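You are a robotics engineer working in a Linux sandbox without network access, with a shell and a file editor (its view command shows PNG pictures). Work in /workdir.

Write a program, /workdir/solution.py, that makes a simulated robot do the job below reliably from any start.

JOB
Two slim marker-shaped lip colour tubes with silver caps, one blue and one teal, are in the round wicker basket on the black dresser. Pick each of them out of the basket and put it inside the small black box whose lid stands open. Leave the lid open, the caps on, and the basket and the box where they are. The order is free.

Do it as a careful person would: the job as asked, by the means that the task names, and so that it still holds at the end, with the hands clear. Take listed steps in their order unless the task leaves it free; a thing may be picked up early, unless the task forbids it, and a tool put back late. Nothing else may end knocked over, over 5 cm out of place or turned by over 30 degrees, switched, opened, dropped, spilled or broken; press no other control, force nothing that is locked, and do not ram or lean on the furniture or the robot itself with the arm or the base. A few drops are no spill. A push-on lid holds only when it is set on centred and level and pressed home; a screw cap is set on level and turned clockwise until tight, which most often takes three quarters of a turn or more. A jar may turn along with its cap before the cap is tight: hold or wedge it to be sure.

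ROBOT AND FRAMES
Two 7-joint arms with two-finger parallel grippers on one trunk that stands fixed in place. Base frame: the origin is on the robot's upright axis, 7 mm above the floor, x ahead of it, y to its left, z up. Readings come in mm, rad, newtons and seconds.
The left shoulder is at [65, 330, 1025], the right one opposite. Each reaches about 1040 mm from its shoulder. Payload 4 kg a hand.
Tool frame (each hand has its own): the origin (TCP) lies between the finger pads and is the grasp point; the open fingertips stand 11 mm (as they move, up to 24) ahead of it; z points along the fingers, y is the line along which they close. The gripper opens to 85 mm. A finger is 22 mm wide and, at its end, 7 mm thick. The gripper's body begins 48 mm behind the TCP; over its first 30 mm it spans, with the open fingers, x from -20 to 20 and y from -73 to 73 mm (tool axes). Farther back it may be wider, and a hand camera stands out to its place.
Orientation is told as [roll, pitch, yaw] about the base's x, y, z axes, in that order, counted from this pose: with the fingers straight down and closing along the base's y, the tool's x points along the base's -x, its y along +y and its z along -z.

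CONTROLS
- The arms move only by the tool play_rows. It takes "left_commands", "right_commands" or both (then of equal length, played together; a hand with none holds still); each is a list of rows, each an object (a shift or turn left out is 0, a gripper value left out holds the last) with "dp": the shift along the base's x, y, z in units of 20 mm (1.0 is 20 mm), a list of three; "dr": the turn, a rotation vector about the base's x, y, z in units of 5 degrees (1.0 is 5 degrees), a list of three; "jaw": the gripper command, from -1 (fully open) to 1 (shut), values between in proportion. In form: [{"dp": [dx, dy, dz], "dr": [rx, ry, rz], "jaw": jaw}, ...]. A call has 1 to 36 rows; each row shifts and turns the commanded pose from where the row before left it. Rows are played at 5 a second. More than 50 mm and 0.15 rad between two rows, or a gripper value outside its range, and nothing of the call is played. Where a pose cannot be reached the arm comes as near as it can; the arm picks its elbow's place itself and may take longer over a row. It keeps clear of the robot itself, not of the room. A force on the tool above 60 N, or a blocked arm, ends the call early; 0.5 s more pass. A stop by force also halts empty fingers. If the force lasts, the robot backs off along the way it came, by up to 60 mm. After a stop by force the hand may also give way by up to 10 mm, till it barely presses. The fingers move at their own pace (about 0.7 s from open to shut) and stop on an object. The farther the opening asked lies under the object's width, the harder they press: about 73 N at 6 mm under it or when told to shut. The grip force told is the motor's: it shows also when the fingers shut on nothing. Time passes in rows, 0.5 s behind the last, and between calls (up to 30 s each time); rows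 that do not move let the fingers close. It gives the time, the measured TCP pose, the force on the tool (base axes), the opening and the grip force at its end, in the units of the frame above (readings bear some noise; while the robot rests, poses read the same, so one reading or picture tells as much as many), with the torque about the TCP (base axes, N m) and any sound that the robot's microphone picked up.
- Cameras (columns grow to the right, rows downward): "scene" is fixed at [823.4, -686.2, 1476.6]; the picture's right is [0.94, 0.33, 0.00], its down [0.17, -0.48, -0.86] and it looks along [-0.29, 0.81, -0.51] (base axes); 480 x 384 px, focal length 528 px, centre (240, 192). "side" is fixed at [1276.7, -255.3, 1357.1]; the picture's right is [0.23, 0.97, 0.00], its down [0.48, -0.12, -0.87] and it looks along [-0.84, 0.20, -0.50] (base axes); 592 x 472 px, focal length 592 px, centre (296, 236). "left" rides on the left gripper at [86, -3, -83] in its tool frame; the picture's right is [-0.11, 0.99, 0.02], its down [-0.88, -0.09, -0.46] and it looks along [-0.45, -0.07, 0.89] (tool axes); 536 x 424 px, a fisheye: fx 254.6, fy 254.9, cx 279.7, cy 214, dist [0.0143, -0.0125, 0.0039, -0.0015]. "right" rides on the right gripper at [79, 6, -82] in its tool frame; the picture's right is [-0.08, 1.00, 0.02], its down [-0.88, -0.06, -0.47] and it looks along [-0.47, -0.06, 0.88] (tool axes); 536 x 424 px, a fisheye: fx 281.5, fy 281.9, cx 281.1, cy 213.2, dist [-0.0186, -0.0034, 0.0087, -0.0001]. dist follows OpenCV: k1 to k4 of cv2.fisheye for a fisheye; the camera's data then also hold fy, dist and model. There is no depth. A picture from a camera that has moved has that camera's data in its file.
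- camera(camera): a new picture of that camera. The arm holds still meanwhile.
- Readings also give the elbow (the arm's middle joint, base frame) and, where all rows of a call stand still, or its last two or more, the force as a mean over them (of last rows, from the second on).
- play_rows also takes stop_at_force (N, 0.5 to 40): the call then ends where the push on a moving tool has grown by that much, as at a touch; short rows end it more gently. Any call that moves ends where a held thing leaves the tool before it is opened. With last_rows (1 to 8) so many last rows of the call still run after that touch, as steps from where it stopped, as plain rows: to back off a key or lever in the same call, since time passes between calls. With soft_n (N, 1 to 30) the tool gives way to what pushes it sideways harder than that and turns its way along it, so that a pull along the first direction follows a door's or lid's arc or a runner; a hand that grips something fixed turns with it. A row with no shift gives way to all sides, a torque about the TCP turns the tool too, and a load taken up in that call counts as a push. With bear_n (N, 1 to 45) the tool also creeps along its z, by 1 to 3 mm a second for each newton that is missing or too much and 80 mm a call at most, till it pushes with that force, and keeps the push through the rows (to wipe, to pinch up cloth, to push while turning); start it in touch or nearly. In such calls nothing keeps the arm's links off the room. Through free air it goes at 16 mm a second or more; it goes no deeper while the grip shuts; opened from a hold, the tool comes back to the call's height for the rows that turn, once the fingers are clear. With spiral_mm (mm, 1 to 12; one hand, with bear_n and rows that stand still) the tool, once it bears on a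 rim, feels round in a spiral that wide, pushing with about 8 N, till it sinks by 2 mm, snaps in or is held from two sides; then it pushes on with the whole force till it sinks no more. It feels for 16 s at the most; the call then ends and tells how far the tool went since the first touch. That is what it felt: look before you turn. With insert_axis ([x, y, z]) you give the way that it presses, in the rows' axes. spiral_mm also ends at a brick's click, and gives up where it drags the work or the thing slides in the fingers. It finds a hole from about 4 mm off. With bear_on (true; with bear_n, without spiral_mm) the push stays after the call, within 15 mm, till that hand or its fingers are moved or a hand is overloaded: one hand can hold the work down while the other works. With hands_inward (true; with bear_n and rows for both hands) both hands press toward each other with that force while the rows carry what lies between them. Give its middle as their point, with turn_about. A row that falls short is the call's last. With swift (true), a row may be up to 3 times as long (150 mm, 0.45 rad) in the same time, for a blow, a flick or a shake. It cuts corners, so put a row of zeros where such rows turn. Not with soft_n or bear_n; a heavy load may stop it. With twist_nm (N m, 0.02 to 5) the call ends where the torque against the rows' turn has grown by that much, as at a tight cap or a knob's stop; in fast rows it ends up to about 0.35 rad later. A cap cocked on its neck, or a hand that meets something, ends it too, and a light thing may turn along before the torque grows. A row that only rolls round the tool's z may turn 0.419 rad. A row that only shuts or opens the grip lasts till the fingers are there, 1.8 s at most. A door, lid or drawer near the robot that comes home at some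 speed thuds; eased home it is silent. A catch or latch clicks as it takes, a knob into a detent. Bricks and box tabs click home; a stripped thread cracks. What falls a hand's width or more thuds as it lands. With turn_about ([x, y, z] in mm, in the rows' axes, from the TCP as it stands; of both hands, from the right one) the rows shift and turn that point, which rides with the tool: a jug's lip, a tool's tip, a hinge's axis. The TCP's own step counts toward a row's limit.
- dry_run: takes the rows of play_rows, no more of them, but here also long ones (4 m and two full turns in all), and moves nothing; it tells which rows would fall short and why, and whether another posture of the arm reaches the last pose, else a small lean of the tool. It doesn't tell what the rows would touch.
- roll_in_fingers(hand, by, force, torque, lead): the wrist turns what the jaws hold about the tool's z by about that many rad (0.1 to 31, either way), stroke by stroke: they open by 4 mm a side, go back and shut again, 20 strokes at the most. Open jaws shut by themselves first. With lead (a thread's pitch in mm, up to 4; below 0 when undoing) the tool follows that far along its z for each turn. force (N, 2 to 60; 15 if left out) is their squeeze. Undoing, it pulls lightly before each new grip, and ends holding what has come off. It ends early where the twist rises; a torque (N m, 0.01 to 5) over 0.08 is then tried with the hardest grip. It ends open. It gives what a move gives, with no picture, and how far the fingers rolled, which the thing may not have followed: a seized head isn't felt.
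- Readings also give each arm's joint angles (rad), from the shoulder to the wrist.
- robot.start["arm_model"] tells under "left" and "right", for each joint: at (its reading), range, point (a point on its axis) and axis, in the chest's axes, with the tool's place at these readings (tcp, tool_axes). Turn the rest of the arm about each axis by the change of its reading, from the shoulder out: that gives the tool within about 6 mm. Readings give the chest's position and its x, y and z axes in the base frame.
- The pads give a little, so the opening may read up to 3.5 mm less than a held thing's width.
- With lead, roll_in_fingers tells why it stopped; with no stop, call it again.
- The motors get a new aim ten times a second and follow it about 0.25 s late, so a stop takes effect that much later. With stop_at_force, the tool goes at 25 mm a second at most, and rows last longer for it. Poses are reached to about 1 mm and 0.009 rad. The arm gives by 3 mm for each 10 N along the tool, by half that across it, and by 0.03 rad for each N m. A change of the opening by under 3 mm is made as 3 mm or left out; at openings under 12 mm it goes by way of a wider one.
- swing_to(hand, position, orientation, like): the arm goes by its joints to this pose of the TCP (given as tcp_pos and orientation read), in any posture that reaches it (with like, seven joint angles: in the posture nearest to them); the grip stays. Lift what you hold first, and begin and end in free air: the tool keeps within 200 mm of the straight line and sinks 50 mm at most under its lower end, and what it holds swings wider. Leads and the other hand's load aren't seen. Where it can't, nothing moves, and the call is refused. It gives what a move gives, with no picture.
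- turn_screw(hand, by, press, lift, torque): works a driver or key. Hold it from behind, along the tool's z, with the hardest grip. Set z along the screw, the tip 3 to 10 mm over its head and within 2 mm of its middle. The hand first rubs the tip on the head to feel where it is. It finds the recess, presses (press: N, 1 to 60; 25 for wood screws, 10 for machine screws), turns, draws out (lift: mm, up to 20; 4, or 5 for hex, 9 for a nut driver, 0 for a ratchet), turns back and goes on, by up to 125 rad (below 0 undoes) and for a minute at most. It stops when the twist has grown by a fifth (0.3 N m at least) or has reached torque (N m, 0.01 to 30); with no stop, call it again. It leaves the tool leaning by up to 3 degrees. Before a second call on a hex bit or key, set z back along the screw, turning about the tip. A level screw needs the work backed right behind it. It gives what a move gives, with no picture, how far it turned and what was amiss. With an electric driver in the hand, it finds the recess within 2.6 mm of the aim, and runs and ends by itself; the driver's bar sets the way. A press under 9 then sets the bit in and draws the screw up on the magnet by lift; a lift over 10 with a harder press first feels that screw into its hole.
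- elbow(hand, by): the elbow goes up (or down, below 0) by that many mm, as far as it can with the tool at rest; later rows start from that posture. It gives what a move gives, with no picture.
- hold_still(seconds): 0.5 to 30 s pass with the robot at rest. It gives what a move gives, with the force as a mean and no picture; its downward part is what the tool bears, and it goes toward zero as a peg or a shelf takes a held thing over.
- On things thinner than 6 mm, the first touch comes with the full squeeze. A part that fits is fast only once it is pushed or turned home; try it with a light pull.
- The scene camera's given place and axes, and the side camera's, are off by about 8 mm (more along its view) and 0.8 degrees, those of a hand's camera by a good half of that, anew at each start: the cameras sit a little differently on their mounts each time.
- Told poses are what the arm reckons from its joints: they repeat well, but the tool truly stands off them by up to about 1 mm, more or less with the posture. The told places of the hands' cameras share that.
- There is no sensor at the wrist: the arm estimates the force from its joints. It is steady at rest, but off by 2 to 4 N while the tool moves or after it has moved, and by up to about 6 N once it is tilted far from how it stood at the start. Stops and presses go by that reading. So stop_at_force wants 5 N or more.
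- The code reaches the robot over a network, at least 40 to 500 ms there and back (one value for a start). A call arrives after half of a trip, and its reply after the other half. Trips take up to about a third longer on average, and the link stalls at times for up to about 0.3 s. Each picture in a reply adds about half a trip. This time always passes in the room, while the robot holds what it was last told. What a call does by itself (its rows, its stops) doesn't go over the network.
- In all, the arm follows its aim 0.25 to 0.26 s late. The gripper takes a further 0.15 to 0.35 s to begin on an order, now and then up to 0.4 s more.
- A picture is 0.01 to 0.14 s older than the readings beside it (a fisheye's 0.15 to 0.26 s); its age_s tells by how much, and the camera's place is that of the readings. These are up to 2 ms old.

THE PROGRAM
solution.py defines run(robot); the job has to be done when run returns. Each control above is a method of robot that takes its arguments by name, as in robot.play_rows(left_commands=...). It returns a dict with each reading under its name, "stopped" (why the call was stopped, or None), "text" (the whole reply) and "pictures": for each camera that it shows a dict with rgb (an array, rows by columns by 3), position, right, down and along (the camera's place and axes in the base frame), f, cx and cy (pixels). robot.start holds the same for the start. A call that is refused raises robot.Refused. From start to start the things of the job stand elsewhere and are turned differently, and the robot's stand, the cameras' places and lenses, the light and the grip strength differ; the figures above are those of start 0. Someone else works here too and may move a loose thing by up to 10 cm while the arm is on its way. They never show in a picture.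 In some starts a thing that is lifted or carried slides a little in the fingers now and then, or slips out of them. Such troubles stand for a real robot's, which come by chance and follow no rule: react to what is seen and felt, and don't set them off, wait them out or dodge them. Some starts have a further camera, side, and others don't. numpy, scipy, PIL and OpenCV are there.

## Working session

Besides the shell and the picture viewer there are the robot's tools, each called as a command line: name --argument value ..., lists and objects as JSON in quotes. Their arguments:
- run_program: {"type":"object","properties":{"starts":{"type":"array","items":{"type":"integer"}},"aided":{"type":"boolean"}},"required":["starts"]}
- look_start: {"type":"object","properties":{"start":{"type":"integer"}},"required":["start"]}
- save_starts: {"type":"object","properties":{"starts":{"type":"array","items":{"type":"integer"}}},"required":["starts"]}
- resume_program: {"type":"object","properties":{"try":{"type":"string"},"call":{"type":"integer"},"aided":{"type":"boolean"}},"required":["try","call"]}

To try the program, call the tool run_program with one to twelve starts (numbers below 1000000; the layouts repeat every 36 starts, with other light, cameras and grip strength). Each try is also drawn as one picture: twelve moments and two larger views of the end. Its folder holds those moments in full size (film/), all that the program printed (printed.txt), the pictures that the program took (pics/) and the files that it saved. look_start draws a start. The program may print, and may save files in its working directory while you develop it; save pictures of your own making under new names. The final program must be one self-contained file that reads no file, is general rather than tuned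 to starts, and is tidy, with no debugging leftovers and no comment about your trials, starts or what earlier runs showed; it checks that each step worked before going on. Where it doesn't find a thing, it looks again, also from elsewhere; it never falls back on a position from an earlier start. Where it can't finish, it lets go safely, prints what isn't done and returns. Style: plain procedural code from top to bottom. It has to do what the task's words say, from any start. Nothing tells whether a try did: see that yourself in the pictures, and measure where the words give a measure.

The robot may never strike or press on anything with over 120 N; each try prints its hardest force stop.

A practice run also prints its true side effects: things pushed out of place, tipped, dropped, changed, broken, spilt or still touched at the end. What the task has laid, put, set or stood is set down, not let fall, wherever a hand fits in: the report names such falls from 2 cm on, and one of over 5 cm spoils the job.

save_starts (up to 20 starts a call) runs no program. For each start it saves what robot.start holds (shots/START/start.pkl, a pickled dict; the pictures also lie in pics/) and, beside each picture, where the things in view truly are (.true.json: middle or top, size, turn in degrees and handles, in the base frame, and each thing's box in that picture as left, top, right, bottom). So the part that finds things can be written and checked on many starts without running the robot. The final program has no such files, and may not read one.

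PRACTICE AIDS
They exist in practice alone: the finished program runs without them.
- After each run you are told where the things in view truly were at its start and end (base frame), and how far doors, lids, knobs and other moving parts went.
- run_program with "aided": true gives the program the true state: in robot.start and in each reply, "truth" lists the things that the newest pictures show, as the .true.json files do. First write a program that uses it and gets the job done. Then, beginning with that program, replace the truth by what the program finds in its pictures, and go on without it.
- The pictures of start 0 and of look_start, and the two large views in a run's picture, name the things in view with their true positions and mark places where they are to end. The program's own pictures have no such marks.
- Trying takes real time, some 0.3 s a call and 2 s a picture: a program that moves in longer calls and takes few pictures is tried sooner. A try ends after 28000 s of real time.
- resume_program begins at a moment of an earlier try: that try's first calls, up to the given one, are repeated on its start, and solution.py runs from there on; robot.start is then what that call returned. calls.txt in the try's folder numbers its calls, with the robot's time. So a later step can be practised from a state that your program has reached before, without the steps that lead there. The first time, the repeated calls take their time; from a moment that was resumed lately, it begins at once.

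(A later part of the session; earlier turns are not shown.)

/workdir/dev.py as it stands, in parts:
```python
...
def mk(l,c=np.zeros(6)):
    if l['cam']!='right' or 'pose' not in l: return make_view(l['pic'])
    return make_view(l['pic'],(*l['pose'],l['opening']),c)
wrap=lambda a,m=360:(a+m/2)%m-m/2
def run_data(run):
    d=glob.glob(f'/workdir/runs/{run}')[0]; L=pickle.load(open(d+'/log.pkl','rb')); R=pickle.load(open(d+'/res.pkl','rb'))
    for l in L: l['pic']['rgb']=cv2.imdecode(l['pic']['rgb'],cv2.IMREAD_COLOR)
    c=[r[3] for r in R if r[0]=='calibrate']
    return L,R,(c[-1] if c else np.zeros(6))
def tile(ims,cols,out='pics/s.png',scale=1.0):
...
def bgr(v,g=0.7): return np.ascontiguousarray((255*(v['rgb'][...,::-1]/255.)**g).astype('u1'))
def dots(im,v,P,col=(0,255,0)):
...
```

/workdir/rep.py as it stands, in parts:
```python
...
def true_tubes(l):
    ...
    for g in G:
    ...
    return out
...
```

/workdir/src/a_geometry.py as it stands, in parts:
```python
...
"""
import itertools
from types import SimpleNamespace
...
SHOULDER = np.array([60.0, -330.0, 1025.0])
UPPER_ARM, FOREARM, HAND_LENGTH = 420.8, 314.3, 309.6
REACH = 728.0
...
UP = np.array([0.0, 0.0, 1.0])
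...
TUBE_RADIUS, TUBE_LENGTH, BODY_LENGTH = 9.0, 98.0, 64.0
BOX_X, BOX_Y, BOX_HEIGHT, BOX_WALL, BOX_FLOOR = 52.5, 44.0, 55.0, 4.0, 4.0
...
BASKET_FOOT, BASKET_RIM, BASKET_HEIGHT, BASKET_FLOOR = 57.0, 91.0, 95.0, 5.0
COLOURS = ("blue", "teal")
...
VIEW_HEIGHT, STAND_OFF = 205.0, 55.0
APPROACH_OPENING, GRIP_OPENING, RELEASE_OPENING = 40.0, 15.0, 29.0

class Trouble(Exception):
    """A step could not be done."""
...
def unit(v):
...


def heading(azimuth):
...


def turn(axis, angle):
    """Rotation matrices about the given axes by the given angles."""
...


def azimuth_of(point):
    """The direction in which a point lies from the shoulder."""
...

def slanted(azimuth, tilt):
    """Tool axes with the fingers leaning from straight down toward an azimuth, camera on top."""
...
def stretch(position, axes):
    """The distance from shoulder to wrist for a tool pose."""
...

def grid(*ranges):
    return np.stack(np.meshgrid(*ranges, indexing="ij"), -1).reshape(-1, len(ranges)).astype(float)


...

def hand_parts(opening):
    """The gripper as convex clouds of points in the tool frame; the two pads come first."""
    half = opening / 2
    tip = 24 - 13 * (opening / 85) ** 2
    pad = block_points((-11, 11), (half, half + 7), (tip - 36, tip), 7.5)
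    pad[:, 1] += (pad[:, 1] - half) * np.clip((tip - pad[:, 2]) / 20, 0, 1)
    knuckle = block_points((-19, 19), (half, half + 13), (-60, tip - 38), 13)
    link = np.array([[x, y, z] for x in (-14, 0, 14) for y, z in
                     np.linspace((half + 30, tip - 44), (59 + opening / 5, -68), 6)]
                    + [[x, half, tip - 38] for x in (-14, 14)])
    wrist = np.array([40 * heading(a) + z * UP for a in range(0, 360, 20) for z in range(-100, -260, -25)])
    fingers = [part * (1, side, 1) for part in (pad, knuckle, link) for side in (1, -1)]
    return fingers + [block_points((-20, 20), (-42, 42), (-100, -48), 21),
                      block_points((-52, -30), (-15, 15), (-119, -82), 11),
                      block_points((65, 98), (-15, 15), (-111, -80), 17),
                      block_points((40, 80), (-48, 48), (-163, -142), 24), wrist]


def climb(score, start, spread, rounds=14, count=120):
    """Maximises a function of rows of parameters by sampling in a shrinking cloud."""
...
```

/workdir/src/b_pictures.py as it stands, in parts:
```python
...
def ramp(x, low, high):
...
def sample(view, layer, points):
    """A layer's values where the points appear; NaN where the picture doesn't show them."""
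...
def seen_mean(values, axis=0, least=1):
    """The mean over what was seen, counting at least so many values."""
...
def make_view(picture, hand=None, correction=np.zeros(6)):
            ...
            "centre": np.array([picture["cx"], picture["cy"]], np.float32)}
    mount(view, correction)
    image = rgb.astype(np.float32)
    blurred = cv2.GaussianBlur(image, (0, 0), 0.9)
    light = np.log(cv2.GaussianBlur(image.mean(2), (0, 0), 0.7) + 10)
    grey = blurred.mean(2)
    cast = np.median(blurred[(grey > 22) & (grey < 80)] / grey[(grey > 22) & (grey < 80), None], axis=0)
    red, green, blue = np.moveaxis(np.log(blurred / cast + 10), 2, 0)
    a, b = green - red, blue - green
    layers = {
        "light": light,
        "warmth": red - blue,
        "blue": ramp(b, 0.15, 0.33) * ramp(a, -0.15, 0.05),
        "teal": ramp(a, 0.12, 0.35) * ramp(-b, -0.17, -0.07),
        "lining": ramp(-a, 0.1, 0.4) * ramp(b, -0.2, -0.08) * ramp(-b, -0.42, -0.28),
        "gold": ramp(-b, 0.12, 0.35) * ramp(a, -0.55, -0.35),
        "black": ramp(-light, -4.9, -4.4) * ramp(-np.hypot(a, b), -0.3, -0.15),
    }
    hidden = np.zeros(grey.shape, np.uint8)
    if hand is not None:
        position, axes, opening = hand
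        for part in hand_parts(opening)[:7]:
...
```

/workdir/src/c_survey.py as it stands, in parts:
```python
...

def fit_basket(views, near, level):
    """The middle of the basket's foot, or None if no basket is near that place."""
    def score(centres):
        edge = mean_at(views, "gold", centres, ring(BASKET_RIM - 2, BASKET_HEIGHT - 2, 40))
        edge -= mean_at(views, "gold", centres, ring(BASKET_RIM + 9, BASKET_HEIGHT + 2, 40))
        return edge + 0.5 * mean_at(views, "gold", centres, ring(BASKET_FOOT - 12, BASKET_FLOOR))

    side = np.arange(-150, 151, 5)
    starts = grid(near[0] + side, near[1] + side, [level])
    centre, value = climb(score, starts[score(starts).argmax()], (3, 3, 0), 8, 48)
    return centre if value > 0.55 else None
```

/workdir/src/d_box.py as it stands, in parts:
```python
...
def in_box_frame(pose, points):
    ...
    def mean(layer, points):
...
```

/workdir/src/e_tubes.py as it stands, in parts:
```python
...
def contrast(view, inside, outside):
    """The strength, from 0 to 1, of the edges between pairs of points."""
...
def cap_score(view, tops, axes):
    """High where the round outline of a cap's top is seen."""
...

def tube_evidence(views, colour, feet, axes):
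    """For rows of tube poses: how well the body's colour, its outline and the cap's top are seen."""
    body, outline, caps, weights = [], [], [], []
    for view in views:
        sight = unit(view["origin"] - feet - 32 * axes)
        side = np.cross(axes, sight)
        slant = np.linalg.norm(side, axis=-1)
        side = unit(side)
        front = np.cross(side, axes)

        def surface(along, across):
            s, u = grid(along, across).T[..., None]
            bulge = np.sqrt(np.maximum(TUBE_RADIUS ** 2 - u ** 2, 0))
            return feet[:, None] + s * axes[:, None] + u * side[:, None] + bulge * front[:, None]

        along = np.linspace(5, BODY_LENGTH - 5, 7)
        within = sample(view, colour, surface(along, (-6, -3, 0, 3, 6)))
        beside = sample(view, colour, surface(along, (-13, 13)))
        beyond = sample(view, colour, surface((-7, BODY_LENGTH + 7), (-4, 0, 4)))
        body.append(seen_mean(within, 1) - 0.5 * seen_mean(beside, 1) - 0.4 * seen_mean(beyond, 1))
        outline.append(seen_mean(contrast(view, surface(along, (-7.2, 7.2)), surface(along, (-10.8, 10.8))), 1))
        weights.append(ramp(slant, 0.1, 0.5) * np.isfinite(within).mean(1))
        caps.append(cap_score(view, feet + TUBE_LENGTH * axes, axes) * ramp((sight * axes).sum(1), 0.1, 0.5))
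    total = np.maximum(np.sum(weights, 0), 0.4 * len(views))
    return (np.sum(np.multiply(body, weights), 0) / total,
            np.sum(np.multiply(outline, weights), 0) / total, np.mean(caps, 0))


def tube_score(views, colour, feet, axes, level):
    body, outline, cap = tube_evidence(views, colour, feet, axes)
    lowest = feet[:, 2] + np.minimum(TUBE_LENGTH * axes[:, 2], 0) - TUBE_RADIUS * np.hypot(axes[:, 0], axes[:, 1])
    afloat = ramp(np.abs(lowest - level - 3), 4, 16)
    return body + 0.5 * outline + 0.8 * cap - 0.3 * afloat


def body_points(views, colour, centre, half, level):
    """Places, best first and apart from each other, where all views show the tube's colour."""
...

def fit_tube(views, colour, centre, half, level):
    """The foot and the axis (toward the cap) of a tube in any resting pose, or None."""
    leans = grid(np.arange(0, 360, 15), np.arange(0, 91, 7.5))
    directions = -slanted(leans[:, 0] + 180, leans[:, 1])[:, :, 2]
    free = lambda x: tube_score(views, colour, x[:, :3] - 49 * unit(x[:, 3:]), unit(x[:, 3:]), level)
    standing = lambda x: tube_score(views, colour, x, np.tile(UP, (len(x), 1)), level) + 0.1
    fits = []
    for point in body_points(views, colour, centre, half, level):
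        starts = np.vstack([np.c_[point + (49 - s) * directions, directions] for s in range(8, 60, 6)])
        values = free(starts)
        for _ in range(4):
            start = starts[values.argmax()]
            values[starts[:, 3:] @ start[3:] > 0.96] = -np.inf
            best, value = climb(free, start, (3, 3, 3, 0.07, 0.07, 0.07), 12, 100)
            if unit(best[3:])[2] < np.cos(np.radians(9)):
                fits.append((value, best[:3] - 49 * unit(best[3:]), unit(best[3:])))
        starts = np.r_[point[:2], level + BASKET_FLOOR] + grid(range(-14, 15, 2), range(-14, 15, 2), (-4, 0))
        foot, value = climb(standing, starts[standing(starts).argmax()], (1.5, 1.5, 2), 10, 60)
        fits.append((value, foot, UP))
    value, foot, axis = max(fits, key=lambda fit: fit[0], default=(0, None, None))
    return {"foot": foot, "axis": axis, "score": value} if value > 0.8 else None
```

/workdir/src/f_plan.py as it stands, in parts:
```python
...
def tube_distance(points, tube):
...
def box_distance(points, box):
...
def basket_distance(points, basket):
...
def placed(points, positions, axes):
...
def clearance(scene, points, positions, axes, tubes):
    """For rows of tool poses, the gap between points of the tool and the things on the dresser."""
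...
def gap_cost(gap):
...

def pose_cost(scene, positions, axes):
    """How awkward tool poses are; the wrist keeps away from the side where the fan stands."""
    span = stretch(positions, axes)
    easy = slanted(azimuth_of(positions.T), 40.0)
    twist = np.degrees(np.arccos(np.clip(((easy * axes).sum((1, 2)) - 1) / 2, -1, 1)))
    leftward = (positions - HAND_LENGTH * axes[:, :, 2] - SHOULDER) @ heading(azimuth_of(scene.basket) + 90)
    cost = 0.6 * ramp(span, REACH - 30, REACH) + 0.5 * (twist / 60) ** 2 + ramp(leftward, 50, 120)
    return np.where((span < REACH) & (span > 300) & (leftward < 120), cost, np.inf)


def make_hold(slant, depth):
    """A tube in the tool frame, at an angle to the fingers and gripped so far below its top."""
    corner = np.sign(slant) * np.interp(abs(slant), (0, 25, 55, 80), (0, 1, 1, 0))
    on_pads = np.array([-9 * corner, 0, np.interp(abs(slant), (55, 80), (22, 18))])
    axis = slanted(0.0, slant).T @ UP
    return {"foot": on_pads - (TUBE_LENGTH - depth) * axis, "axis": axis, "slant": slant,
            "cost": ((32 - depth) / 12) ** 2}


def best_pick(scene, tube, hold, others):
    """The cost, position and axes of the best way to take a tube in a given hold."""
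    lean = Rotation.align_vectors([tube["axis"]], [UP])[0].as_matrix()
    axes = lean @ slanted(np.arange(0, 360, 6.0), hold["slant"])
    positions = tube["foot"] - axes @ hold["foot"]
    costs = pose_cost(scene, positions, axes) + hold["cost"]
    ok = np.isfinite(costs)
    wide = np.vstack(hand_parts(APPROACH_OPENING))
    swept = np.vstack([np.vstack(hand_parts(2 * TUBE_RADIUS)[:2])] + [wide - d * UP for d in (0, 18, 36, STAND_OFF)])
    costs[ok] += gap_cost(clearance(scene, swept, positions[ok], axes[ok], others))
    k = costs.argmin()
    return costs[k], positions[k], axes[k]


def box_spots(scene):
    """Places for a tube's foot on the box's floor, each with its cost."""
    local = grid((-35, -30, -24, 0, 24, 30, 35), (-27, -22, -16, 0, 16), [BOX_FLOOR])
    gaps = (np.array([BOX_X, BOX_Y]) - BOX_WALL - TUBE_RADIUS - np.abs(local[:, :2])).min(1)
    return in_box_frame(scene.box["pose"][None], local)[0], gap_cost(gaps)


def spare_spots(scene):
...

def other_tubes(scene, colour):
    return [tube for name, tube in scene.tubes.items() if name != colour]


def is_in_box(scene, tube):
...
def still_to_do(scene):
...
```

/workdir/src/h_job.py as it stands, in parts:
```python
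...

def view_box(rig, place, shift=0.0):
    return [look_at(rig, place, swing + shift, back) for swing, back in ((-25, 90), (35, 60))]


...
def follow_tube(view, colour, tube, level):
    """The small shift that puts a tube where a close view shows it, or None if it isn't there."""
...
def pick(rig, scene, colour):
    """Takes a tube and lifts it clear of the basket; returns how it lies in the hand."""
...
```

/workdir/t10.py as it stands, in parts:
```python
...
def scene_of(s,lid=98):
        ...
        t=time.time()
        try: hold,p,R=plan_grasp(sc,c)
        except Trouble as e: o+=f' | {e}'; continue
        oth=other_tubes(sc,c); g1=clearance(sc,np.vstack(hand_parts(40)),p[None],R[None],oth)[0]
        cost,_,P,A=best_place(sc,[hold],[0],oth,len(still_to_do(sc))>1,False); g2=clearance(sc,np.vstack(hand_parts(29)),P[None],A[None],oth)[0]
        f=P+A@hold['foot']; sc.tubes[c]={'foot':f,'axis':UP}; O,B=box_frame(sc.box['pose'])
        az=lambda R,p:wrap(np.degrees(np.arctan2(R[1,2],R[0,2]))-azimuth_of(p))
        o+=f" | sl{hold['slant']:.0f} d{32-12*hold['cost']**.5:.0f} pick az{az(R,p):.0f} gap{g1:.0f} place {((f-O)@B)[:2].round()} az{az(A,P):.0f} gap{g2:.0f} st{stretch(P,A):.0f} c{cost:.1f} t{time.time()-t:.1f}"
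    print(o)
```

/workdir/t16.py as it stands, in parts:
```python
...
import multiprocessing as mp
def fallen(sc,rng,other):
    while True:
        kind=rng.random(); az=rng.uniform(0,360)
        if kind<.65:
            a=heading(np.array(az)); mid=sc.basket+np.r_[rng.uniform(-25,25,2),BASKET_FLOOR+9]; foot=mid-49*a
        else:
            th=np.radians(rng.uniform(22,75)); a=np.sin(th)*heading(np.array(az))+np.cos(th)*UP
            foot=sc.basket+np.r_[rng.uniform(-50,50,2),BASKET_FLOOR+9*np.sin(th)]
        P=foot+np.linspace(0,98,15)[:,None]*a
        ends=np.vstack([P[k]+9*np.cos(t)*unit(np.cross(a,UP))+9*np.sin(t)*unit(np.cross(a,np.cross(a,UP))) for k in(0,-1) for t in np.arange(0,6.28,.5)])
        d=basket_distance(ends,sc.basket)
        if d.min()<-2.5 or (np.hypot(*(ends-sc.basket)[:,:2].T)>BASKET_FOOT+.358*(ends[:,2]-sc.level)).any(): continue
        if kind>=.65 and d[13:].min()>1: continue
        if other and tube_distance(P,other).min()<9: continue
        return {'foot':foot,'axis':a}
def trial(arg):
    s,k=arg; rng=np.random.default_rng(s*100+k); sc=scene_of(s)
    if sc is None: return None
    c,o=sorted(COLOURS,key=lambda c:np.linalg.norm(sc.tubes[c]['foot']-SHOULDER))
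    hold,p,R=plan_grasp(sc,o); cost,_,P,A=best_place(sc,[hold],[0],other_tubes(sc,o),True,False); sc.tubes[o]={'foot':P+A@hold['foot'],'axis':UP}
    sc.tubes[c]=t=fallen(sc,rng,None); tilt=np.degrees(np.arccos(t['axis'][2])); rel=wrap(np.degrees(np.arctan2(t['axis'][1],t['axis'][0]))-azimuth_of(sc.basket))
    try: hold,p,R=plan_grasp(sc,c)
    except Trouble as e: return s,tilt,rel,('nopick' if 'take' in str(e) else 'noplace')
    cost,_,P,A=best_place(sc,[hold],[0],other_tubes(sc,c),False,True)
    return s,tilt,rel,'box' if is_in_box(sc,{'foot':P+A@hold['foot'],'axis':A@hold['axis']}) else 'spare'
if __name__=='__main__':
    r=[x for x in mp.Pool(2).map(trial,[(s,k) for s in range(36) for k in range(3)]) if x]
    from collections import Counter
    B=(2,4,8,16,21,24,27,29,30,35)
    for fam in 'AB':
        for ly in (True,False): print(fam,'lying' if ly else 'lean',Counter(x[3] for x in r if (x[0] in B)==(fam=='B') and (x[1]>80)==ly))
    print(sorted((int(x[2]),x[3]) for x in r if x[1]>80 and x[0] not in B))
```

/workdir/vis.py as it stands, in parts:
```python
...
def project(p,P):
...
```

View /workdir/pics/s.png

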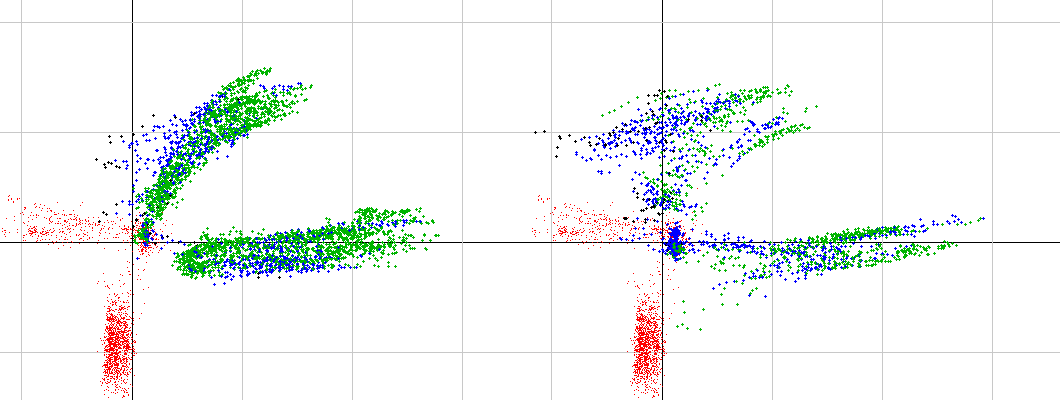

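```bash
cd /workdir && cp -r src src_v1 && python3 - <<'E'
import re
def sub(f,a,b):
    s=open(f).read(); assert s.count(a)==1,(f,a,s.count(a)); open(f,'w').write(s.replace(a,b))
sub('src/b_pictures.py','''ramp(b, 0.15, 0.33) * ramp(a, -0.15, 0.05),''','''ramp(b + 0.3 * np.minimum(a, 0), 0.15, 0.33) * ramp(a, -0.45, -0.2),''')
sub('src/b_pictures.py','''ramp(a, 0.12, 0.35) * ramp(-b, -0.17, -0.07),''','''ramp(a, 0.12, 0.35) * ramp(0.2 * a - b, -0.12, -0.02),''')
sub('src/a_geometry.py','''def grid(*ranges):''','''def postures(positions, axes):
    """Joint angles (rad) for rows of tool poses, with the elbow straight above the line to the wrist."""
    x, y, z = (positions - HAND_LENGTH * axes[:, :, 2] - SHOULDER).T
    span = np.clip(stretch(positions, axes), 200, REACH)
    bend = np.arccos((span ** 2 - UPPER_ARM ** 2 - FOREARM ** 2) / (2 * UPPER_ARM * FOREARM))
    lean = np.arctan2(np.hypot(x, y), z) - np.arctan2(FOREARM * np.sin(bend), UPPER_ARM + FOREARM * np.cos(bend))
    swing = np.arctan2(y, x)
    forearm = Rotation.from_euler("ZY", np.c_[swing, lean + bend]).as_matrix()
    w = np.moveaxis(np.swapaxes(forearm, 1, 2) @ axes * (-1, -1, 1), 0, 2)
    side = np.where(w[0, 2] < 0, -1.0, 1.0)
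    return np.c_[swing, lean, np.zeros_like(lean), bend, -np.arctan2(side * w[1, 2], side * w[0, 2]),
                 side * np.arccos(np.clip(w[2, 2], -1, 1)), -np.arctan2(side * w[2, 1], -side * w[2, 0])]


def poses_between(start, goal, count):
    """Evenly spaced tool poses on the straight way from one pose to another, without the first."""
    parts = np.linspace(0, 1, count + 1)[1:, None]
    twist = Rotation.from_matrix(goal[1] @ start[1].T).as_rotvec()
    return start[0] + parts * (goal[0] - start[0]), Rotation.from_rotvec(parts * twist).as_matrix() @ start[1]


def grid(*ranges):''')
sub('src/a_geometry.py','APPROACH_OPENING, GRIP_OPENING, RELEASE_OPENING = 40.0, 15.0, 29.0','WIDE_OPENING, NARROW_OPENING, GRIP_OPENING = 40.0, 29.0, 15.0')

s=open('src/f_plan.py').read()
s=s[:s.index('def pose_cost')]+'''def pose_cost(scene, positions, axes):
    """How awkward tool poses are; the wrist keeps away from the side where the fan stands."""
    span, joints = stretch(positions, axes), np.abs(postures(positions, axes))
    easy = slanted(azimuth_of(positions.T), 40.0)
    twist = np.degrees(np.arccos(np.clip(((easy * axes).sum((1, 2)) - 1) / 2, -1, 1)))
    leftward = (positions - HAND_LENGTH * axes[:, :, 2] - SHOULDER) @ heading(azimuth_of(scene.basket) + 90)
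    cost = 0.6 * ramp(span, REACH - 30, REACH) + 0.5 * (twist / 60) ** 2 + ramp(leftward, 50, 120)
    possible = (span < REACH) & (span > 300) & (leftward < 120) & (joints[:, 5] < 1.95) & (joints[:, 6] < 2.85)
    return np.where(possible & (axes[:, 2, 2] < -0.05), cost, np.inf)


def make_hold(slant, depth, room=20.0):
    """A tube in the tool frame, at an angle to the fingers.

    The pads reach down to depth below the tube's top, and by no more than room past its axis.
    """
    axis = slanted(0.0, slant).T @ UP
    forward = unit(UP - axis[2] * axis)
    corners = np.array([[-11, 0, 23.4], [11, 0, 23.4]])
    overlap = min(room, max(9, 20 * abs(axis[2]) + 1))
    foot = ((corners @ forward).max() - overlap) * forward + ((corners @ axis).min() + depth - TUBE_LENGTH) * axis
    return {"foot": foot, "axis": axis, "slant": slant, "cost": ((34 - depth) / 12) ** 2 + (5 / max(overlap, 3)) ** 4}


def along_tube(tube, start=0.0):
    return tube["foot"] + np.linspace(start, TUBE_LENGTH, 14)[:, None] * tube["axis"]


def best_pick(scene, tube, hold, opening, others):
    """The cost, position and axes of the best way to take a tube in a given hold."""
    lean = Rotation.align_vectors([tube["axis"]], [UP])[0].as_matrix()
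    axes = lean @ slanted(np.arange(0, 360, 6.0 if is_upright(tube) else 3.0), hold["slant"])
    positions = tube["foot"] - axes @ hold["foot"]
    costs = pose_cost(scene, positions, axes) + hold["cost"]
    pads = np.vstack(hand_parts(2 * TUBE_RADIUS)[:2] + hand_parts(opening)[:2])
    hand = np.vstack(hand_parts(opening))
    gaps = np.where(np.isfinite(costs), np.inf, -np.inf)
    for points in [pads] + [hand - d * UP for d in (0, 18, 36, STAND_OFF)]:
        ok = np.isfinite(gap_cost(gaps))
        gaps[ok] = np.minimum(gaps[ok], clearance(scene, points, positions[ok], axes[ok], others))
    costs += gap_cost(gaps)
    k = costs.argmin()
    return costs[k], positions[k], axes[k]


def box_spots(scene):
    """Places for a tube's foot on the box's floor, each with its cost."""
    local = grid((-35, -30, -24, 0, 24, 30, 35), (-27, -22, -16, 0, 16), [BOX_FLOOR])
    gaps = (np.array([BOX_X, BOX_Y]) - BOX_WALL - TUBE_RADIUS - np.abs(local[:, :2])).min(1)
    return in_box_frame(scene.box["pose"][None], local)[0], gap_cost(gaps)


def place_options(scene, hold, lean, others):
    """All ways to set a held tube into the box, upright or leaning on its rim: cost, spot, position, axes."""
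    spots, spot_costs = box_spots(scene)
    number, azimuth = grid(np.arange(len(spots)), azimuth_of(spots.mean(0)) + np.arange(-90, 91, 6)).T
    number, side = number.astype(int), np.sign(hold["slant"])
    axes = slanted(azimuth + 90 * (1 - side), hold["slant"] - side * lean)
    feet = spots[number] + TUBE_RADIUS * np.sin(np.radians(lean)) * UP
    positions = feet - axes @ hold["foot"]
    costs = pose_cost(scene, positions, axes) + spot_costs[number]
    if lean:
        further = slanted(azimuth + 90 * (1 - side), hold["slant"] - side * (lean + 14))
        free = clearance(scene, along_tube(hold, 25), positions, axes, []) - TUBE_RADIUS
        caught = clearance(scene, along_tube(hold, 25), feet - further @ hold["foot"], further, []) < TUBE_RADIUS
        costs += gap_cost(2 * free) + np.where(caught, 4, 12)
    ok = np.isfinite(costs)
    for tube in others:
        gaps = tube_distance(placed(along_tube(hold), positions[ok], axes[ok]), tube).min(1) - TUBE_RADIUS
        costs[ok] += gap_cost(gaps / 2)
    ok = np.isfinite(costs)
    costs[ok] += gap_cost(clearance(scene, np.vstack(hand_parts(NARROW_OPENING)), positions[ok], axes[ok], others))
    ok = np.isfinite(costs)
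    return costs[ok], number[ok], positions[ok], axes[ok]


def cost_for_next(scene):
    """For each spot in the box, how much harder it gets to place one more tube once that spot is taken."""
    spots, _ = box_spots(scene)
    holds = [make_hold(slant, depth) for slant in np.arange(21, 61, 6.0) for depth in (26, 19)]
    options = [place_options(scene, hold, 0, []) for hold in holds]
    costs = np.concatenate([option[0] + hold["cost"] for option, hold in zip(options, holds)])
    _, number, positions, axes = [np.concatenate(part) for part in zip(*options)]
    order = np.argsort(costs)
    keep = np.concatenate([order[number[order] == k][:12] for k in range(len(spots))])
    cloud = placed(np.vstack(hand_parts(NARROW_OPENING)), positions[keep], axes[keep])
    result = []
    for spot in spots:
        hand_gap = tube_distance(cloud, {"foot": spot, "axis": UP}).min(1)
        tube_gap = np.linalg.norm(spots[number[keep]] - spot, axis=1) - 2 * TUBE_RADIUS
        result.append(np.min(costs[keep] + gap_cost(hand_gap) + gap_cost(tube_gap / 2), initial=40))
    return np.array(result) - min(result)


def best_place(scene, colour, holds, extra):
    """The number of the best hold, each with its extra cost, and the tool pose that sets the tube down."""
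    others = other_tubes(scene, colour)
    following = cost_for_next(scene) if len(still_to_do(scene)) > 1 else np.zeros(len(box_spots(scene)[0]))
    best = (np.inf,)
    for lean, (k, hold) in itertools.product((0, 25, 40, 55), enumerate(holds)):
        if extra[k] + (4 if lean else 0) < best[0] and abs(hold["slant"]) > lean:
            costs, number, positions, axes = place_options(scene, hold, lean, others)
            costs += following[number] + extra[k]
            if costs.min(initial=np.inf) < best[0]:
                best = costs.min(), k, positions[costs.argmin()], axes[costs.argmin()]
    if not np.isfinite(best[0]):
        raise Trouble(f"the hand finds no way to bring the {colour} tube into the box")
    return best[1:]


def plan_grasp(scene, colour):
    """The hold, the opening and the tool pose for taking a tube so that it can be set down afterwards."""
    tube, others = scene.tubes[colour], other_tubes(scene, colour)
    if is_upright(tube):
        opening, ways = WIDE_OPENING, grid(np.arange(21, 61, 3), (34, 26, 19))
    else:
        opening, ways = NARROW_OPENING, grid(np.arange(-129, 130, 6), (46, 34, 26, 19), (4, 6.5, 20))
    holds = [make_hold(*way) for way in ways]
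    picks = [best_pick(scene, tube, hold, opening, others) for hold in holds]
    usable = [k for k in np.argsort([pick[0] for pick in picks])[:60] if np.isfinite(picks[k][0])]
    k = usable[best_place(scene, colour, [holds[k] for k in usable], [picks[k][0] for k in usable])[0]]
    return holds[k], opening, *picks[k][1:]


def plan_turn(scene, colour):
    """The opening and the tool pose at which shutting fingers swing a fallen tube into line with the arm."""
    tube, others = scene.tubes[colour], other_tubes(scene, colour)
    middle = along_tube(tube).mean(0)
    choices = []
    for angle in (-45.0, -30.0, -15.0, 15.0, 30.0, 45.0):
        axis = turn(UP, angle) @ tube["axis"]
        turned = {"foot": middle - TUBE_LENGTH / 2 * axis, "axis": axis}
        cos, sin = np.abs(heading(angle)[:2])
        opening, away = (2 * TUBE_RADIUS + 22 * sin) / cos + 9, axis @ heading(azimuth_of(middle))
        for slant, room in grid(np.arange(-129, 130, 6), (-2, 1, 4)):
            cost, position, axes = best_pick(scene, turned, make_hold(slant, 60, room), opening, others)
            choices.append((cost - room - 20 * abs(away) - 5 * away, opening, position, axes))
    best = min(choices, key=lambda choice: choice[0])
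    if not np.isfinite(best[0]):
        raise Trouble(f"the hand finds no room to take the {colour} tube")
    return best[1:]


'''+s[s.index('def other_tubes'):]
s=s.replace('''def other_tubes(''','''def is_upright(tube):
    return tube["axis"][2] > 0.99


def other_tubes(''')
open('src/f_plan.py','w').write(s)
sub('src/a_geometry.py','def hand_parts(opening):','@functools.cache\ndef hand_parts(opening):')
sub('src/a_geometry.py','import itertools','import functools\nimport itertools')
E
python3 --version
python3 - <<'E'
s=open('/workdir/t10.py').read()
s=s.replace("hold,p,R=plan_grasp","hold,_,p,R=plan_grasp").replace("cost,_,P,A=best_place(sc,[hold],[0],oth,len(still_to_do(sc))>1,False)","_,P,A=best_place(sc,c,[hold],[0])").replace(" c{cost:.1f}","").replace("d{32-","d{34-")
open('/workdir/t10.py','w').write(s)
s=open('/workdir/t16.py').read()
s=s.replace("def fallen(sc,rng,other):\n    while True:\n        kind=rng.random(); az","def fallen(sc,rng,other):\n    kind=rng.random()\n    while True:\n        az")
s=s[:s.index("def trial")]+'''def trial(arg):
    s,k=arg; rng=np.random.default_rng(s*100+k); sc=scene_of(s)
    if sc is None: return None
    c,o=sorted(COLOURS,key=lambda c:np.linalg.norm(sc.tubes[c]['foot']-SHOULDER))
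    hold,_,p,R=plan_grasp(sc,o); _,P,A=best_place(sc,o,[hold],[0]); sc.tubes[o]={'foot':P+A@hold['foot'],'axis':UP}
    sc.tubes[c]=t=fallen(sc,rng,None); tilt=np.degrees(np.arccos(t['axis'][2])); rel=wrap(np.degrees(np.arctan2(t['axis'][1],t['axis'][0]))-azimuth_of(sc.basket))
    out=''; t0=time.time()
    for n in range(4):
        try: hold,_,p,R=plan_grasp(sc,c); break
        except Trouble as e:
            try: op,p,R=plan_turn(sc,c)
            except Trouble: return s,tilt,rel,out+'FAIL',''
            t=sc.tubes[c]; m=t['foot']+49*t['axis']; a=max((turn(UP,float(g))@t['axis'] for g in(-45,-30,-15,15,30,45)),key=lambda a:-abs(a@R[:,1])); sc.tubes[c]={'foot':m-49*a,'axis':a}; out+='T'
    else: return s,tilt,rel,out+'FAIL',''
    _,P,A=best_place(sc,c,[hold],[0]); lean=np.degrees(np.arccos(min(1,(A@hold['axis'])[2])))
    return s,tilt,rel,out+f'L{lean:.0f}',f"s{hold['slant']:.0f} h{np.degrees(np.arccos(-A[2,2])):.0f} {time.time()-t0:.0f}s"
if __name__=='__main__':
    B=(2,4,8,16,21,24,27,29,30,35)
    r=[x for x in mp.Pool(2).map(trial,[(s,k) for s in range(36) for k in range(1 if s in B else 4)],1) if x]
    from collections import Counter
    for fam in 'AB':
        for ly in (True,False): print(fam,'lying' if ly else 'lean',dict(Counter(x[3] for x in r if (x[0] in B)==(fam=='B') and (x[1]>80)==ly)))
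    print([(x[0],int(x[1]),int(x[2]),x[3]) for x in r if 'FAIL' in x[3]])
    print('; '.join(f'{x[2]:.0f} {x[3]} {x[4]}' for x in sorted(r,key=lambda x:x[2])[::3] if x[1]>80))
'''
open('/workdir/t16.py','w').write(s)
E
cd /workdir; export OMP_NUM_THREADS=1; python3 t10.py 0 3 23 25 26 28 33; time python3 t16.py
```

```text
Python 3.13.15
0 | sl45 d26 pick az-10 gap10 place [-24.  -0.] az-0 gap22 st646 t1.4 | sl27 d33 pick az-12 gap19 place [ 24. -16.] az1 gap14 st695 t0.6
3 | sl57 d19 pick az11 gap10 place [ -0. -16.] az43 gap14 st725 t1.3 | sl51 d26 pick az-10 gap14 place [-30. -16.] az38 gap12 st702 t0.7
23 | sl60 d19 pick az10 gap8 place [  0. -22.] az43 gap10 st723 t1.2 | sl51 d26 pick az-17 gap13 place [-30. -16.] az44 gap12 st728 t0.7
25 | sl33 d19 pick az-9 gap9 place [-24. -16.] az7 gap6 st728 t1.3 | sl30 d19 pick az0 gap27 place [ 24. -16.] az4 gap11 st726 t0.7
26 | sl54 d19 pick az7 gap11 place [-24. -16.] az-42 gap17 st721 t1.3 | sl45 d33 pick az39 gap16 place [ 24. -16.] az-38 gap14 st695 t0.4
28 | sl24 d26 pick az-46 gap15 place [24. -0.] az-8 gap13 st722 t2.0 | sl27 d26 pick az-0 gap24 place [-24.   0.] az-10 gap10 st698 t0.9
33 | sl30 d19 pick az6 gap10 place [-24. -16.] az2 gap11 st728 t1.7 | sl27 d26 pick az-3 gap25 place [24. -0.] az10 gap9 st723 t0.8
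A lying {'L0': 27, 'L25': 24, 'L40': 6, 'TL25': 1, 'TTTTFAIL': 2}
A lean {'L0': 30, 'TL0': 1, 'L25': 1}
B lying {'L0': 5, 'L25': 1}
B lean {'L0': 3}
[(33, 90, -32, 'TTTTFAIL'), (33, 90, 174, 'TTTTFAIL')]
-172 L0 s-81 h81 2s; -163 L0 s75 h75 1s; -155 L0 s87 h87 1s; -142 L0 s81 h81 1s; -134 L0 s81 h81 1s; -111 L25 s105 h80 1s; -102 L0 s87 h87 1s; -94 L25 s99 h74 1s; -81 L25 s111 h86 2s; -74 TL25 s111 h86 2s; -61 L40 s117 h77 2s; -57 L25 s105 h80 1s; -33 TTTTFAIL ; -21 L25 s111 h86 1s; 3 L40 s99 h59 2s; 8 L0 s87 h87 1s; 29 L25 s111 h86 1s; 39 L0 s87 h87 1s; 48 L25 s105 h80 1s; 74 L25 s105 h80 1s; 129 L0 s87 h87 2s; 135 L0 s81 h81 1s; 173 L0 s-75 h75 1s; 178 L25 s-81 h56 1s
real	2m25.993s
user	4m21.003s
sys	0m26.613s
```

```bash
cd /workdir && cp src/f_plan.py plan_with_turn.txt && cat > ed.py <<'E'
def sub(f,a,b):
    f='/workdir/'+f; s=open(f).read(); assert s.count(a)==1,(f,a,s.count(a)); open(f,'w').write(s.replace(a,b))
def fn(f,name,new):
    """replace one top-level function"""
    import re
    f='/workdir/'+f; s=open(f).read(); i=s.index(f'def {name}('); m=re.search(r'\n\n\n',s[i:]); j=i+m.end() if m else len(s)
    open(f,'w').write(s[:i]+(new.strip('\n')+('\n\n\n' if m else '\n') if new else '')+s[j:])
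E
python3 - <<'E'
from ed import *
fn('src/f_plan.py','plan_turn','')
sub('src/f_plan.py','(5 / max(overlap, 3)) ** 4','(5 / overlap) ** 4')
fn('src/f_plan.py','place_options','''
def place_options(scene, hold, lean, others):
    """All ways to set a held tube into the box, upright or leaning on its rim: cost, spot, position, axes."""
    spots, spot_costs = box_spots(scene)
    number, swing = grid(np.arange(len(spots)), np.arange(-90, 91, 6)).T
    number, side, tilt = number.astype(int), np.sign(hold["slant"]), abs(hold["slant"]) - lean
    azimuth = azimuth_of(spots.mean(0)) + swing + 90 * (1 - side)
    axes = slanted(azimuth, side * tilt)
    feet = spots[number] + TUBE_RADIUS * np.sin(np.radians(lean)) * UP
    positions = feet - axes @ hold["foot"]
    low_over_dresser = 12 * ramp(tilt, 60, 85) * ramp(np.abs(swing), 20, 70)
    costs = pose_cost(scene, positions, axes) + spot_costs[number] + low_over_dresser
    if lean:
        shaft, further = along_tube(hold, 25), slanted(azimuth, side * (tilt - 14))
        free = clearance(scene, shaft, positions, axes, []) - TUBE_RADIUS
        caught = clearance(scene, shaft, feet - further @ hold["foot"], further, []) < TUBE_RADIUS
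        costs += gap_cost(2 * free) + np.where(caught, 4, 12)
    ok = np.isfinite(costs)
    for tube in others:
        gaps = tube_distance(placed(along_tube(hold), positions[ok], axes[ok]), tube).min(1) - TUBE_RADIUS
        costs[ok] += gap_cost(gaps / 2)
    ok = np.isfinite(costs)
    costs[ok] += gap_cost(clearance(scene, np.vstack(hand_parts(NARROW_OPENING)), positions[ok], axes[ok], others))
    ok = np.isfinite(costs)
    return costs[ok], number[ok], positions[ok], axes[ok]
''')

# tubes
s=open('src/e_tubes.py').read()
fn('src/e_tubes.py','tube_evidence','''
def tube_evidence(views, colour, feet, axes):
    """For rows of tube poses: how well the body's colour, the tube's sides and the cap's top are seen."""
    body, outline, caps, weights = [], [], [], []
    for view in views:
        sight = unit(view["origin"] - feet - 32 * axes)
        side = np.cross(axes, sight)
        slant = np.linalg.norm(side, axis=-1)
        side = unit(side)
        front = np.cross(side, axes)

        def surface(along, across):
            s, u = grid(along, across).T[..., None]
            bulge = np.sqrt(np.maximum(TUBE_RADIUS ** 2 - u ** 2, 0))
            return feet[:, None] + s * axes[:, None] + u * side[:, None] + bulge * front[:, None]

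        def edges(along):
            return seen_mean(contrast(view, surface(along, (-7.2, 7.2)), surface(along, (-10.8, 10.8))), 1)

        along = np.linspace(4, BODY_LENGTH - 4, 7)
        within = sample(view, colour, surface(along, (-6, -3, 0, 3, 6)))
        beside = sample(view, colour, surface(along, (-12, 12)))
        beyond = sample(view, colour, surface((-6, BODY_LENGTH + 6), (-4, 0, 4)))
        body.append(seen_mean(within, 1) - 0.8 * seen_mean(beside, 1) - 0.4 * seen_mean(beyond, 1))
        outline.append(edges(along) + 0.4 * edges(BODY_LENGTH + np.array([6, 13, 20, 27])))
        weights.append(ramp(slant, 0.1, 0.5) * np.isfinite(within).mean(1))
        facing = ramp((sight * axes).sum(1), 0.1, 0.5)
        caps.append((cap_score(view, feet + TUBE_LENGTH * axes, axes) - 0.15) * facing)
    total = np.maximum(np.sum(weights, 0), 0.4 * len(views))
    return (np.sum(np.multiply(body, weights), 0) / total,
            np.sum(np.multiply(outline, weights), 0) / total, np.mean(caps, 0))
''')
fn('src/e_tubes.py','tube_score','''
def tube_score(scene, views, colour, feet, axes):
    """How likely rows of tube poses are: seen in the views, resting on the ground and not within a wall."""
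    body, outline, cap = tube_evidence(views, colour, feet, axes)
    lowest = feet[:, 2] + np.minimum(TUBE_LENGTH * axes[:, 2], 0) - TUBE_RADIUS * np.hypot(axes[:, 0], axes[:, 1])
    afloat = ramp(np.abs(lowest - scene.level - 3), 4, 20)
    shaft = feet[:, None] + np.linspace(9, TUBE_LENGTH - 9, 11)[:, None] * axes[:, None]
    gaps = [box_distance(shaft, scene.box), basket_distance(shaft, scene.basket)]
    gaps += [tube_distance(shaft, tube) for tube in other_tubes(scene, colour)]
    return body + 0.4 * outline + 0.8 * cap - 0.4 * afloat - 0.25 * ramp(-np.min(gaps, (0, 2)), -4, 0)
''')
fn('src/e_tubes.py','fit_tube','''
def fit_tube(scene, views, colour, centre):
    """The foot and the axis (toward the cap) of a standing, lying or leaning tube, or None."""
    leans = grid(np.arange(0, 360, 15), np.arange(0, 91, 7.5))
    directions = -slanted(leans[:, 0] + 180, leans[:, 1])[:, :, 2]

    def fit(starts, spread, bonus):
        score = lambda x: tube_score(scene, views, colour, x[:, :3] - 32 * unit(x[:, 3:]), unit(x[:, 3:]))
        best, value = climb(score, starts[score(starts).argmax()], spread, 12, 84)
        return value + bonus, {"foot": best[:3] - 32 * unit(best[3:]), "axis": unit(best[3:])}

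    fits = []
    for point in body_points(views, colour, centre, 150, scene.level):
        middles = np.r_[point[:2], scene.level + 32] + grid(range(-14, 15, 2), range(-14, 15, 2), (1, 5))
        fits.append(fit(np.c_[middles, np.tile(UP, (len(middles), 1))], (1.5, 1.5, 2, 0, 0, 0), 0.1))
        starts = np.vstack([np.c_[point + s * directions, directions] for s in range(-28, 29, 7)])
        for quarter in heading(np.arange(0, 360, 90)):
            these = starts[starts[:, 3:] @ quarter >= 0.7 * np.hypot(starts[:, 3], starts[:, 4])]
            fits.append(fit(these[these[:, 5] < 0.01], (3, 3, 3, 0.08, 0.08, 0), 0.05))
            fits.append(fit(these[these[:, 5] > 0.2], (3, 3, 3, 0.07, 0.07, 0.07), 0))
            if is_upright(fits[-1][1]):
                fits.pop()
    value, tube = max(fits, key=lambda entry: entry[0], default=(0, None))
    return dict(tube, score=value) if value > 0.5 else None
''')
E
cat > t21.py <<'E'
from dev import *
from rep import true_tubes
import sys,multiprocessing as mp
def job(d):
    L,R,c=run_data(d[5:]); box=[r[3] for r in R if r[0]=='fit_box' and r[1]>8][0]; bas=[r[3] for r in R if r[0]=='fit_basket' and r[1]>8][0]
    sc=SimpleNamespace(box=box,basket=bas,level=box['pose'][2],tubes={}); o=d[5:]
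    K=[k for k,l in enumerate(L) if 'view_b' in l['tag']][::2]
    if not L[K[0]]['truth']: return o
    for k in K[:4]:
        V=[mk(L[j],c) for j in(k,k+1)]; T=true_tubes(L[k])+true_tubes(L[k+1]); inbox='view_box' in L[k]['tag']; o+=' |'+('X' if inbox else 'B')
        for col in COLOURS:
            t=fit_tube(sc,V,col,box['pose'][:3] if inbox else bas)
            if t is None: o+=' -'; continue
            g=min(T,key=lambda g:np.linalg.norm(t['foot']+36*t['axis']-g[0])+(g[1] is None)*.1); e=t['foot']+36*t['axis']-g[0]
            an=np.degrees(np.arccos(min(1,t['axis']@g[1]))) if g[1] is not None else -1
            o+=f" {t['score']:.2f}"+(f"(FALSE)" if np.linalg.norm(e)>30 else f"({e.round()} {an:.0f}/{g[2]})".replace('. ',' ') if np.linalg.norm(e[:2])>3 or abs(e[2])>4.5 or g[2] or an>1 else '')
    return o
if __name__=='__main__':
    for o in mp.Pool(2).imap(job,sorted(glob.glob('runs/'+sys.argv[1]))): print(o)
E
export OMP_NUM_THREADS=1; time python3 t21.py '00[67]*'
```

```text
006_start72 |B 1.72 1.88 |X 1.74 1.70 |B 1.84 1.89 |X 1.68 1.06
006_start74 |B 1.56 1.78 |X 1.73 1.60([ 0  4 -6.] 0/0) |B 0.71([-14  23   2.] 0/0) 1.78 |X 1.64 0.94
006_start75 |B 1.62 1.78 |X 1.75 0.51(FALSE) |B 0.69(FALSE) 1.86 |X 1.64 1.36
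006_start95
007_start100 |B 1.70 1.89 |X 0.80(FALSE) 1.37([-3  2 -3.] 0/0) |B 1.76 1.89 |X 1.37 1.48([-1 -0  7.] 9/0)
007_start101 |B 1.50 1.73 |X 0.87(FALSE) 1.41 |B 1.58 0.66(FALSE) |X 0.97 1.23
007_start104 |B 1.64 1.89 |X 1.82 1.62 |B 1.46 1.86 |X 1.80 1.60
007_start105 |B 1.65 1.92 |X 0.85(FALSE) 1.65([-3  3 -5.] 0/0) |X 1.34 1.32([-2  4 -5.] 0/0) |B - 1.93
007_start106 |B 1.26 1.75 |X - 1.53 |B 1.61 0.79(FALSE) |X 1.14 1.49
007_start72 |B 1.67 1.90 |X 1.70 1.75 |B 1.02([-23  -5  -1.] 49/0) 1.89 |X 1.65 1.07
007_start78 |B 1.65 1.81 |X 1.65 1.55([-2  3 -3.] 0/0) |B 1.61 1.88 |X 1.59 1.01
007_start84 |B 1.67 1.90 |X 1.70 1.65([-1  2 -5.] 0/0) |B 1.74 1.91 |X 1.61 1.07
007_start86 |B 1.70 1.95 |X 1.69 1.78 |B 0.50(FALSE) 1.91 |X 1.65 1.31
007_start90 |B 1.72 1.80 |X 1.71 0.85(FALSE) |B 0.75(FALSE) 1.80 |X 1.65 0.96
007_start97 |B 1.81 1.92 |X 1.00(FALSE) 0.71(FALSE) |B 1.77 1.48([-0  0  1.] 1/90) |X 0.67(FALSE) 0.71(FALSE)
007_start98 |B 1.76 1.96 |X 1.10(FALSE) 1.74 |B 1.73 - |X 1.57 1.75
real	2m59.208s
user	5m35.374s
sys	0m0.483s
```

```bash
cd /workdir && cat > t22.py <<'E'
from dev import *
ims=[]
for run,K,col in (('007_start106',0,'blue'),('007_start98',1,'blue'),('007_start97',1,'blue')):
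    L,R,c=run_data(run); box=[r[3] for r in R if r[0]=='fit_box' and r[1]>8][0]; bas=[r[3] for r in R if r[0]=='fit_basket' and r[1]>8][0]
    sc=SimpleNamespace(box=box,basket=bas,level=box['pose'][2],tubes={}); k=[k for k,l in enumerate(L) if 'view_b' in l['tag']][2*K]
    V=[mk(L[j],c) for j in(k,k+1)]; t=fit_tube(sc,V,col,box['pose'][:3] if K else bas); print(t,np.round(tube_evidence(V,col,t['foot'][None],t['axis'][None]),2).ravel())
    for v in V:
        im=bgr(v); dots(im,v,along_tube(t)); u=project(v,t['foot']+40*t['axis']).astype(int); im=np.pad(im,((50,50),(50,50),(0,0))); ims.append(im[u[1]:u[1]+100,u[0]:u[0]+100])
tile(ims,6,scale=2)
E
python3 t22.py
```

```text
{'foot': array([713.62, 101.27, 870.41]), 'axis': array([0., 0., 1.]), 'score': np.float64(1.2563978227559358)} [0.42 0.83 0.51]
{'foot': array([1023.38,    3.08,  886.75]), 'axis': array([-0.04, -0.7 ,  0.71]), 'score': np.float64(1.1009702309444458)} [0.55 0.67 0.35]
{'foot': array([987.81,  90.19, 881.4 ]), 'axis': array([-0.15, -0.67,  0.73]), 'score': np.float64(1.0002192349303485)} [0.43 0.79 0.32]
```

View /workdir/pics/s.png

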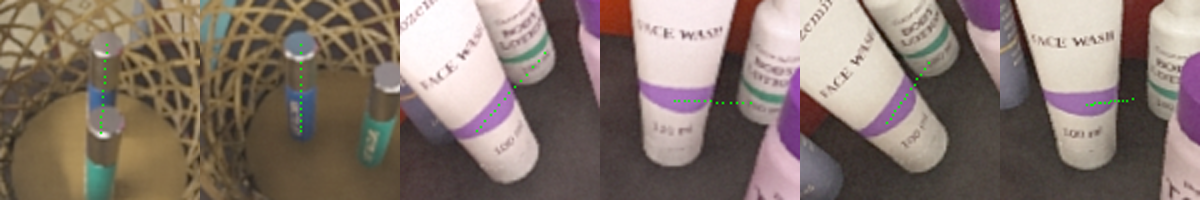

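```bash
cd /workdir && python3 - <<'E'
from ed import *
sub('src/b_pictures.py','''ramp(a, -0.45, -0.2),''','''ramp(a + 0.3 * shade, -0.15, 0.05),''')
sub('src/b_pictures.py','''    a, b = green - red, blue - green
''','''    a, b, shade = green - red, blue - green, ramp(-light, -4.3, -3.9)
''')
sub('src/e_tubes.py','''        return value + bonus, {"foot": best[:3] - 32 * unit(best[3:]), "axis": unit(best[3:])}
''','''        tube = {"foot": best[:3] - 32 * unit(best[3:]), "axis": unit(best[3:])}
        contained = is_in_box(scene, tube) or np.linalg.norm((best[:3] - scene.basket)[:2]) < BASKET_FOOT
        return value + bonus + 0.3 * contained, tube
''')
sub('src/e_tubes.py','if value > 0.5 else None','if value > 1.15 else None')
open('src/e_tubes.py','a').write('''def follow_tube(views, colour, tube, least):
    """The tube shifted a little to where the views show it, or None if they don't show it there."""
    def evidence(shifts):
        body, _, cap = tube_evidence(views, colour, tube["foot"] + shifts, np.tile(tube["axis"], (len(shifts), 1)))
        return np.maximum(body, cap) + 0.3 * np.minimum(body, cap) - ramp(np.linalg.norm(shifts, axis=1), 6, 13)

    shift, value = climb(evidence, np.zeros(3), (2.5, 2.5, 0), 8, 60)
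    return dict(tube, foot=tube["foot"] + shift, score=value) if value > least else None


''')
E
tail -22 src/e_tubes.py | head -12
cat > t23.py <<'E'
from dev import *
from rep import true_tubes
import sys
rng=np.random.default_rng(1); P={};
for d in sorted(glob.glob('runs/'+sys.argv[1])):
    L,R,c=run_data(d[5:]); box=[r[3] for r in R if r[0]=='fit_box' and r[1]>8][0]
    sc=SimpleNamespace(box=box)
    for k in [k for k,l in enumerate(L) if 'view_box' in l['tag']][::2][:3]:
        V=[mk(L[j],c) for j in(k,k+1)]; T=[{'foot':g[0]-36*UP,'axis':UP} for g in true_tubes(L[k]) if g[2]==0]; T=[t for t in T if is_in_box(sc,t)]
        if not L[k]['truth']: continue
        for t in T: P.setdefault('inbox',[]).append(max(follow_tube(V,col,dict(t,foot=t['foot']+np.r_[rng.normal(0,1.5,2),box['pose'][2]+4-t['foot'][2]]),-9)['score'] for col in COLOURS))
        for s in box_spots(sc)[0][::4]:
            if all(np.linalg.norm(s-t['foot'])>25 for t in T): P.setdefault('empty',[]).append(max(follow_tube(V,col,{'foot':s,'axis':UP},-9)['score'] for col in COLOURS))
    last={}
    for name,n,a,r in R:
        if name=='fit_tube' and r: last[a[0]]=r
        if name=='follow_tube' and r is not None:
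            v=mk(L[n-1],c); t=last[a[0]]; key='near' if L[n-2]['tag']==L[n-1]['tag'] else 'ready'
            P.setdefault(key,[]).append(follow_tube([v],a[0],t,-9)['score'])
            P.setdefault(key+'_off',[]).append(follow_tube([v],a[0],dict(t,foot=t['foot']+30*unit(v['hand'][1][:,0]*[1,1,0])),-9)['score'])
for k,v in P.items(): print(k,len(v),np.sort(v)[:6],np.sort(v)[-6:])
E
python3 t23.py '00[67]*'
```

```text
        fits.append(fit(np.c_[middles, np.tile(UP, (len(middles), 1))], (1.5, 1.5, 2, 0, 0, 0), 0.1))
        starts = np.vstack([np.c_[point + s * directions, directions] for s in range(-28, 29, 7)])
        for quarter in heading(np.arange(0, 360, 90)):
            these = starts[starts[:, 3:] @ quarter >= 0.7 * np.hypot(starts[:, 3], starts[:, 4])]
            fits.append(fit(these[these[:, 5] < 0.01], (3, 3, 3, 0.08, 0.08, 0), 0.05))
            fits.append(fit(these[these[:, 5] > 0.2], (3, 3, 3, 0.07, 0.07, 0.07), 0))
            if is_upright(fits[-1][1]):
                fits.pop()
    value, tube = max(fits, key=lambda entry: entry[0], default=(0, None))
    return dict(tube, score=value) if value > 1.15 else None

Traceback (most recent call last):
  File "/workdir/t23.py", line 11, in <module>
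    for t in T: P.setdefault('inbox',[]).append(max(follow_tube(V,col,dict(t,foot=t['foot']+np.r_[rng.normal(0,1.5,2),box['pose'][2]+4-t['foot'][2]]),-9)['score'] for col in COLOURS))
                                                ~~~^^^^^^^^^^^^^^^^^^^^^^^^^^^^^^^^^^^^^^^^^^^^^^^^^^^^^^^^^^^^^^^^^^^^^^^^^^^^^^^^^^^^^^^^^^^^^^^^^^^^^^^^^^^^^^^^^^^^^^^^^^^^^^^^^^^
  File "/workdir/t23.py", line 11, in <genexpr>
    for t in T: P.setdefault('inbox',[]).append(max(follow_tube(V,col,dict(t,foot=t['foot']+np.r_[rng.normal(0,1.5,2),box['pose'][2]+4-t['foot'][2]]),-9)['score'] for col in COLOURS))
                                                    ~~~~~~~~~~~^^^^^^^^^^^^^^^^^^^^^^^^^^^^^^^^^^^^^^^^^^^^^^^^^^^^^^^^^^^^^^^^^^^^^^^^^^^^^^^^^^^^^^^^^^
  File "<string>", line 976, in follow_tube
TypeError: list indices must be integers or slices, not str
```

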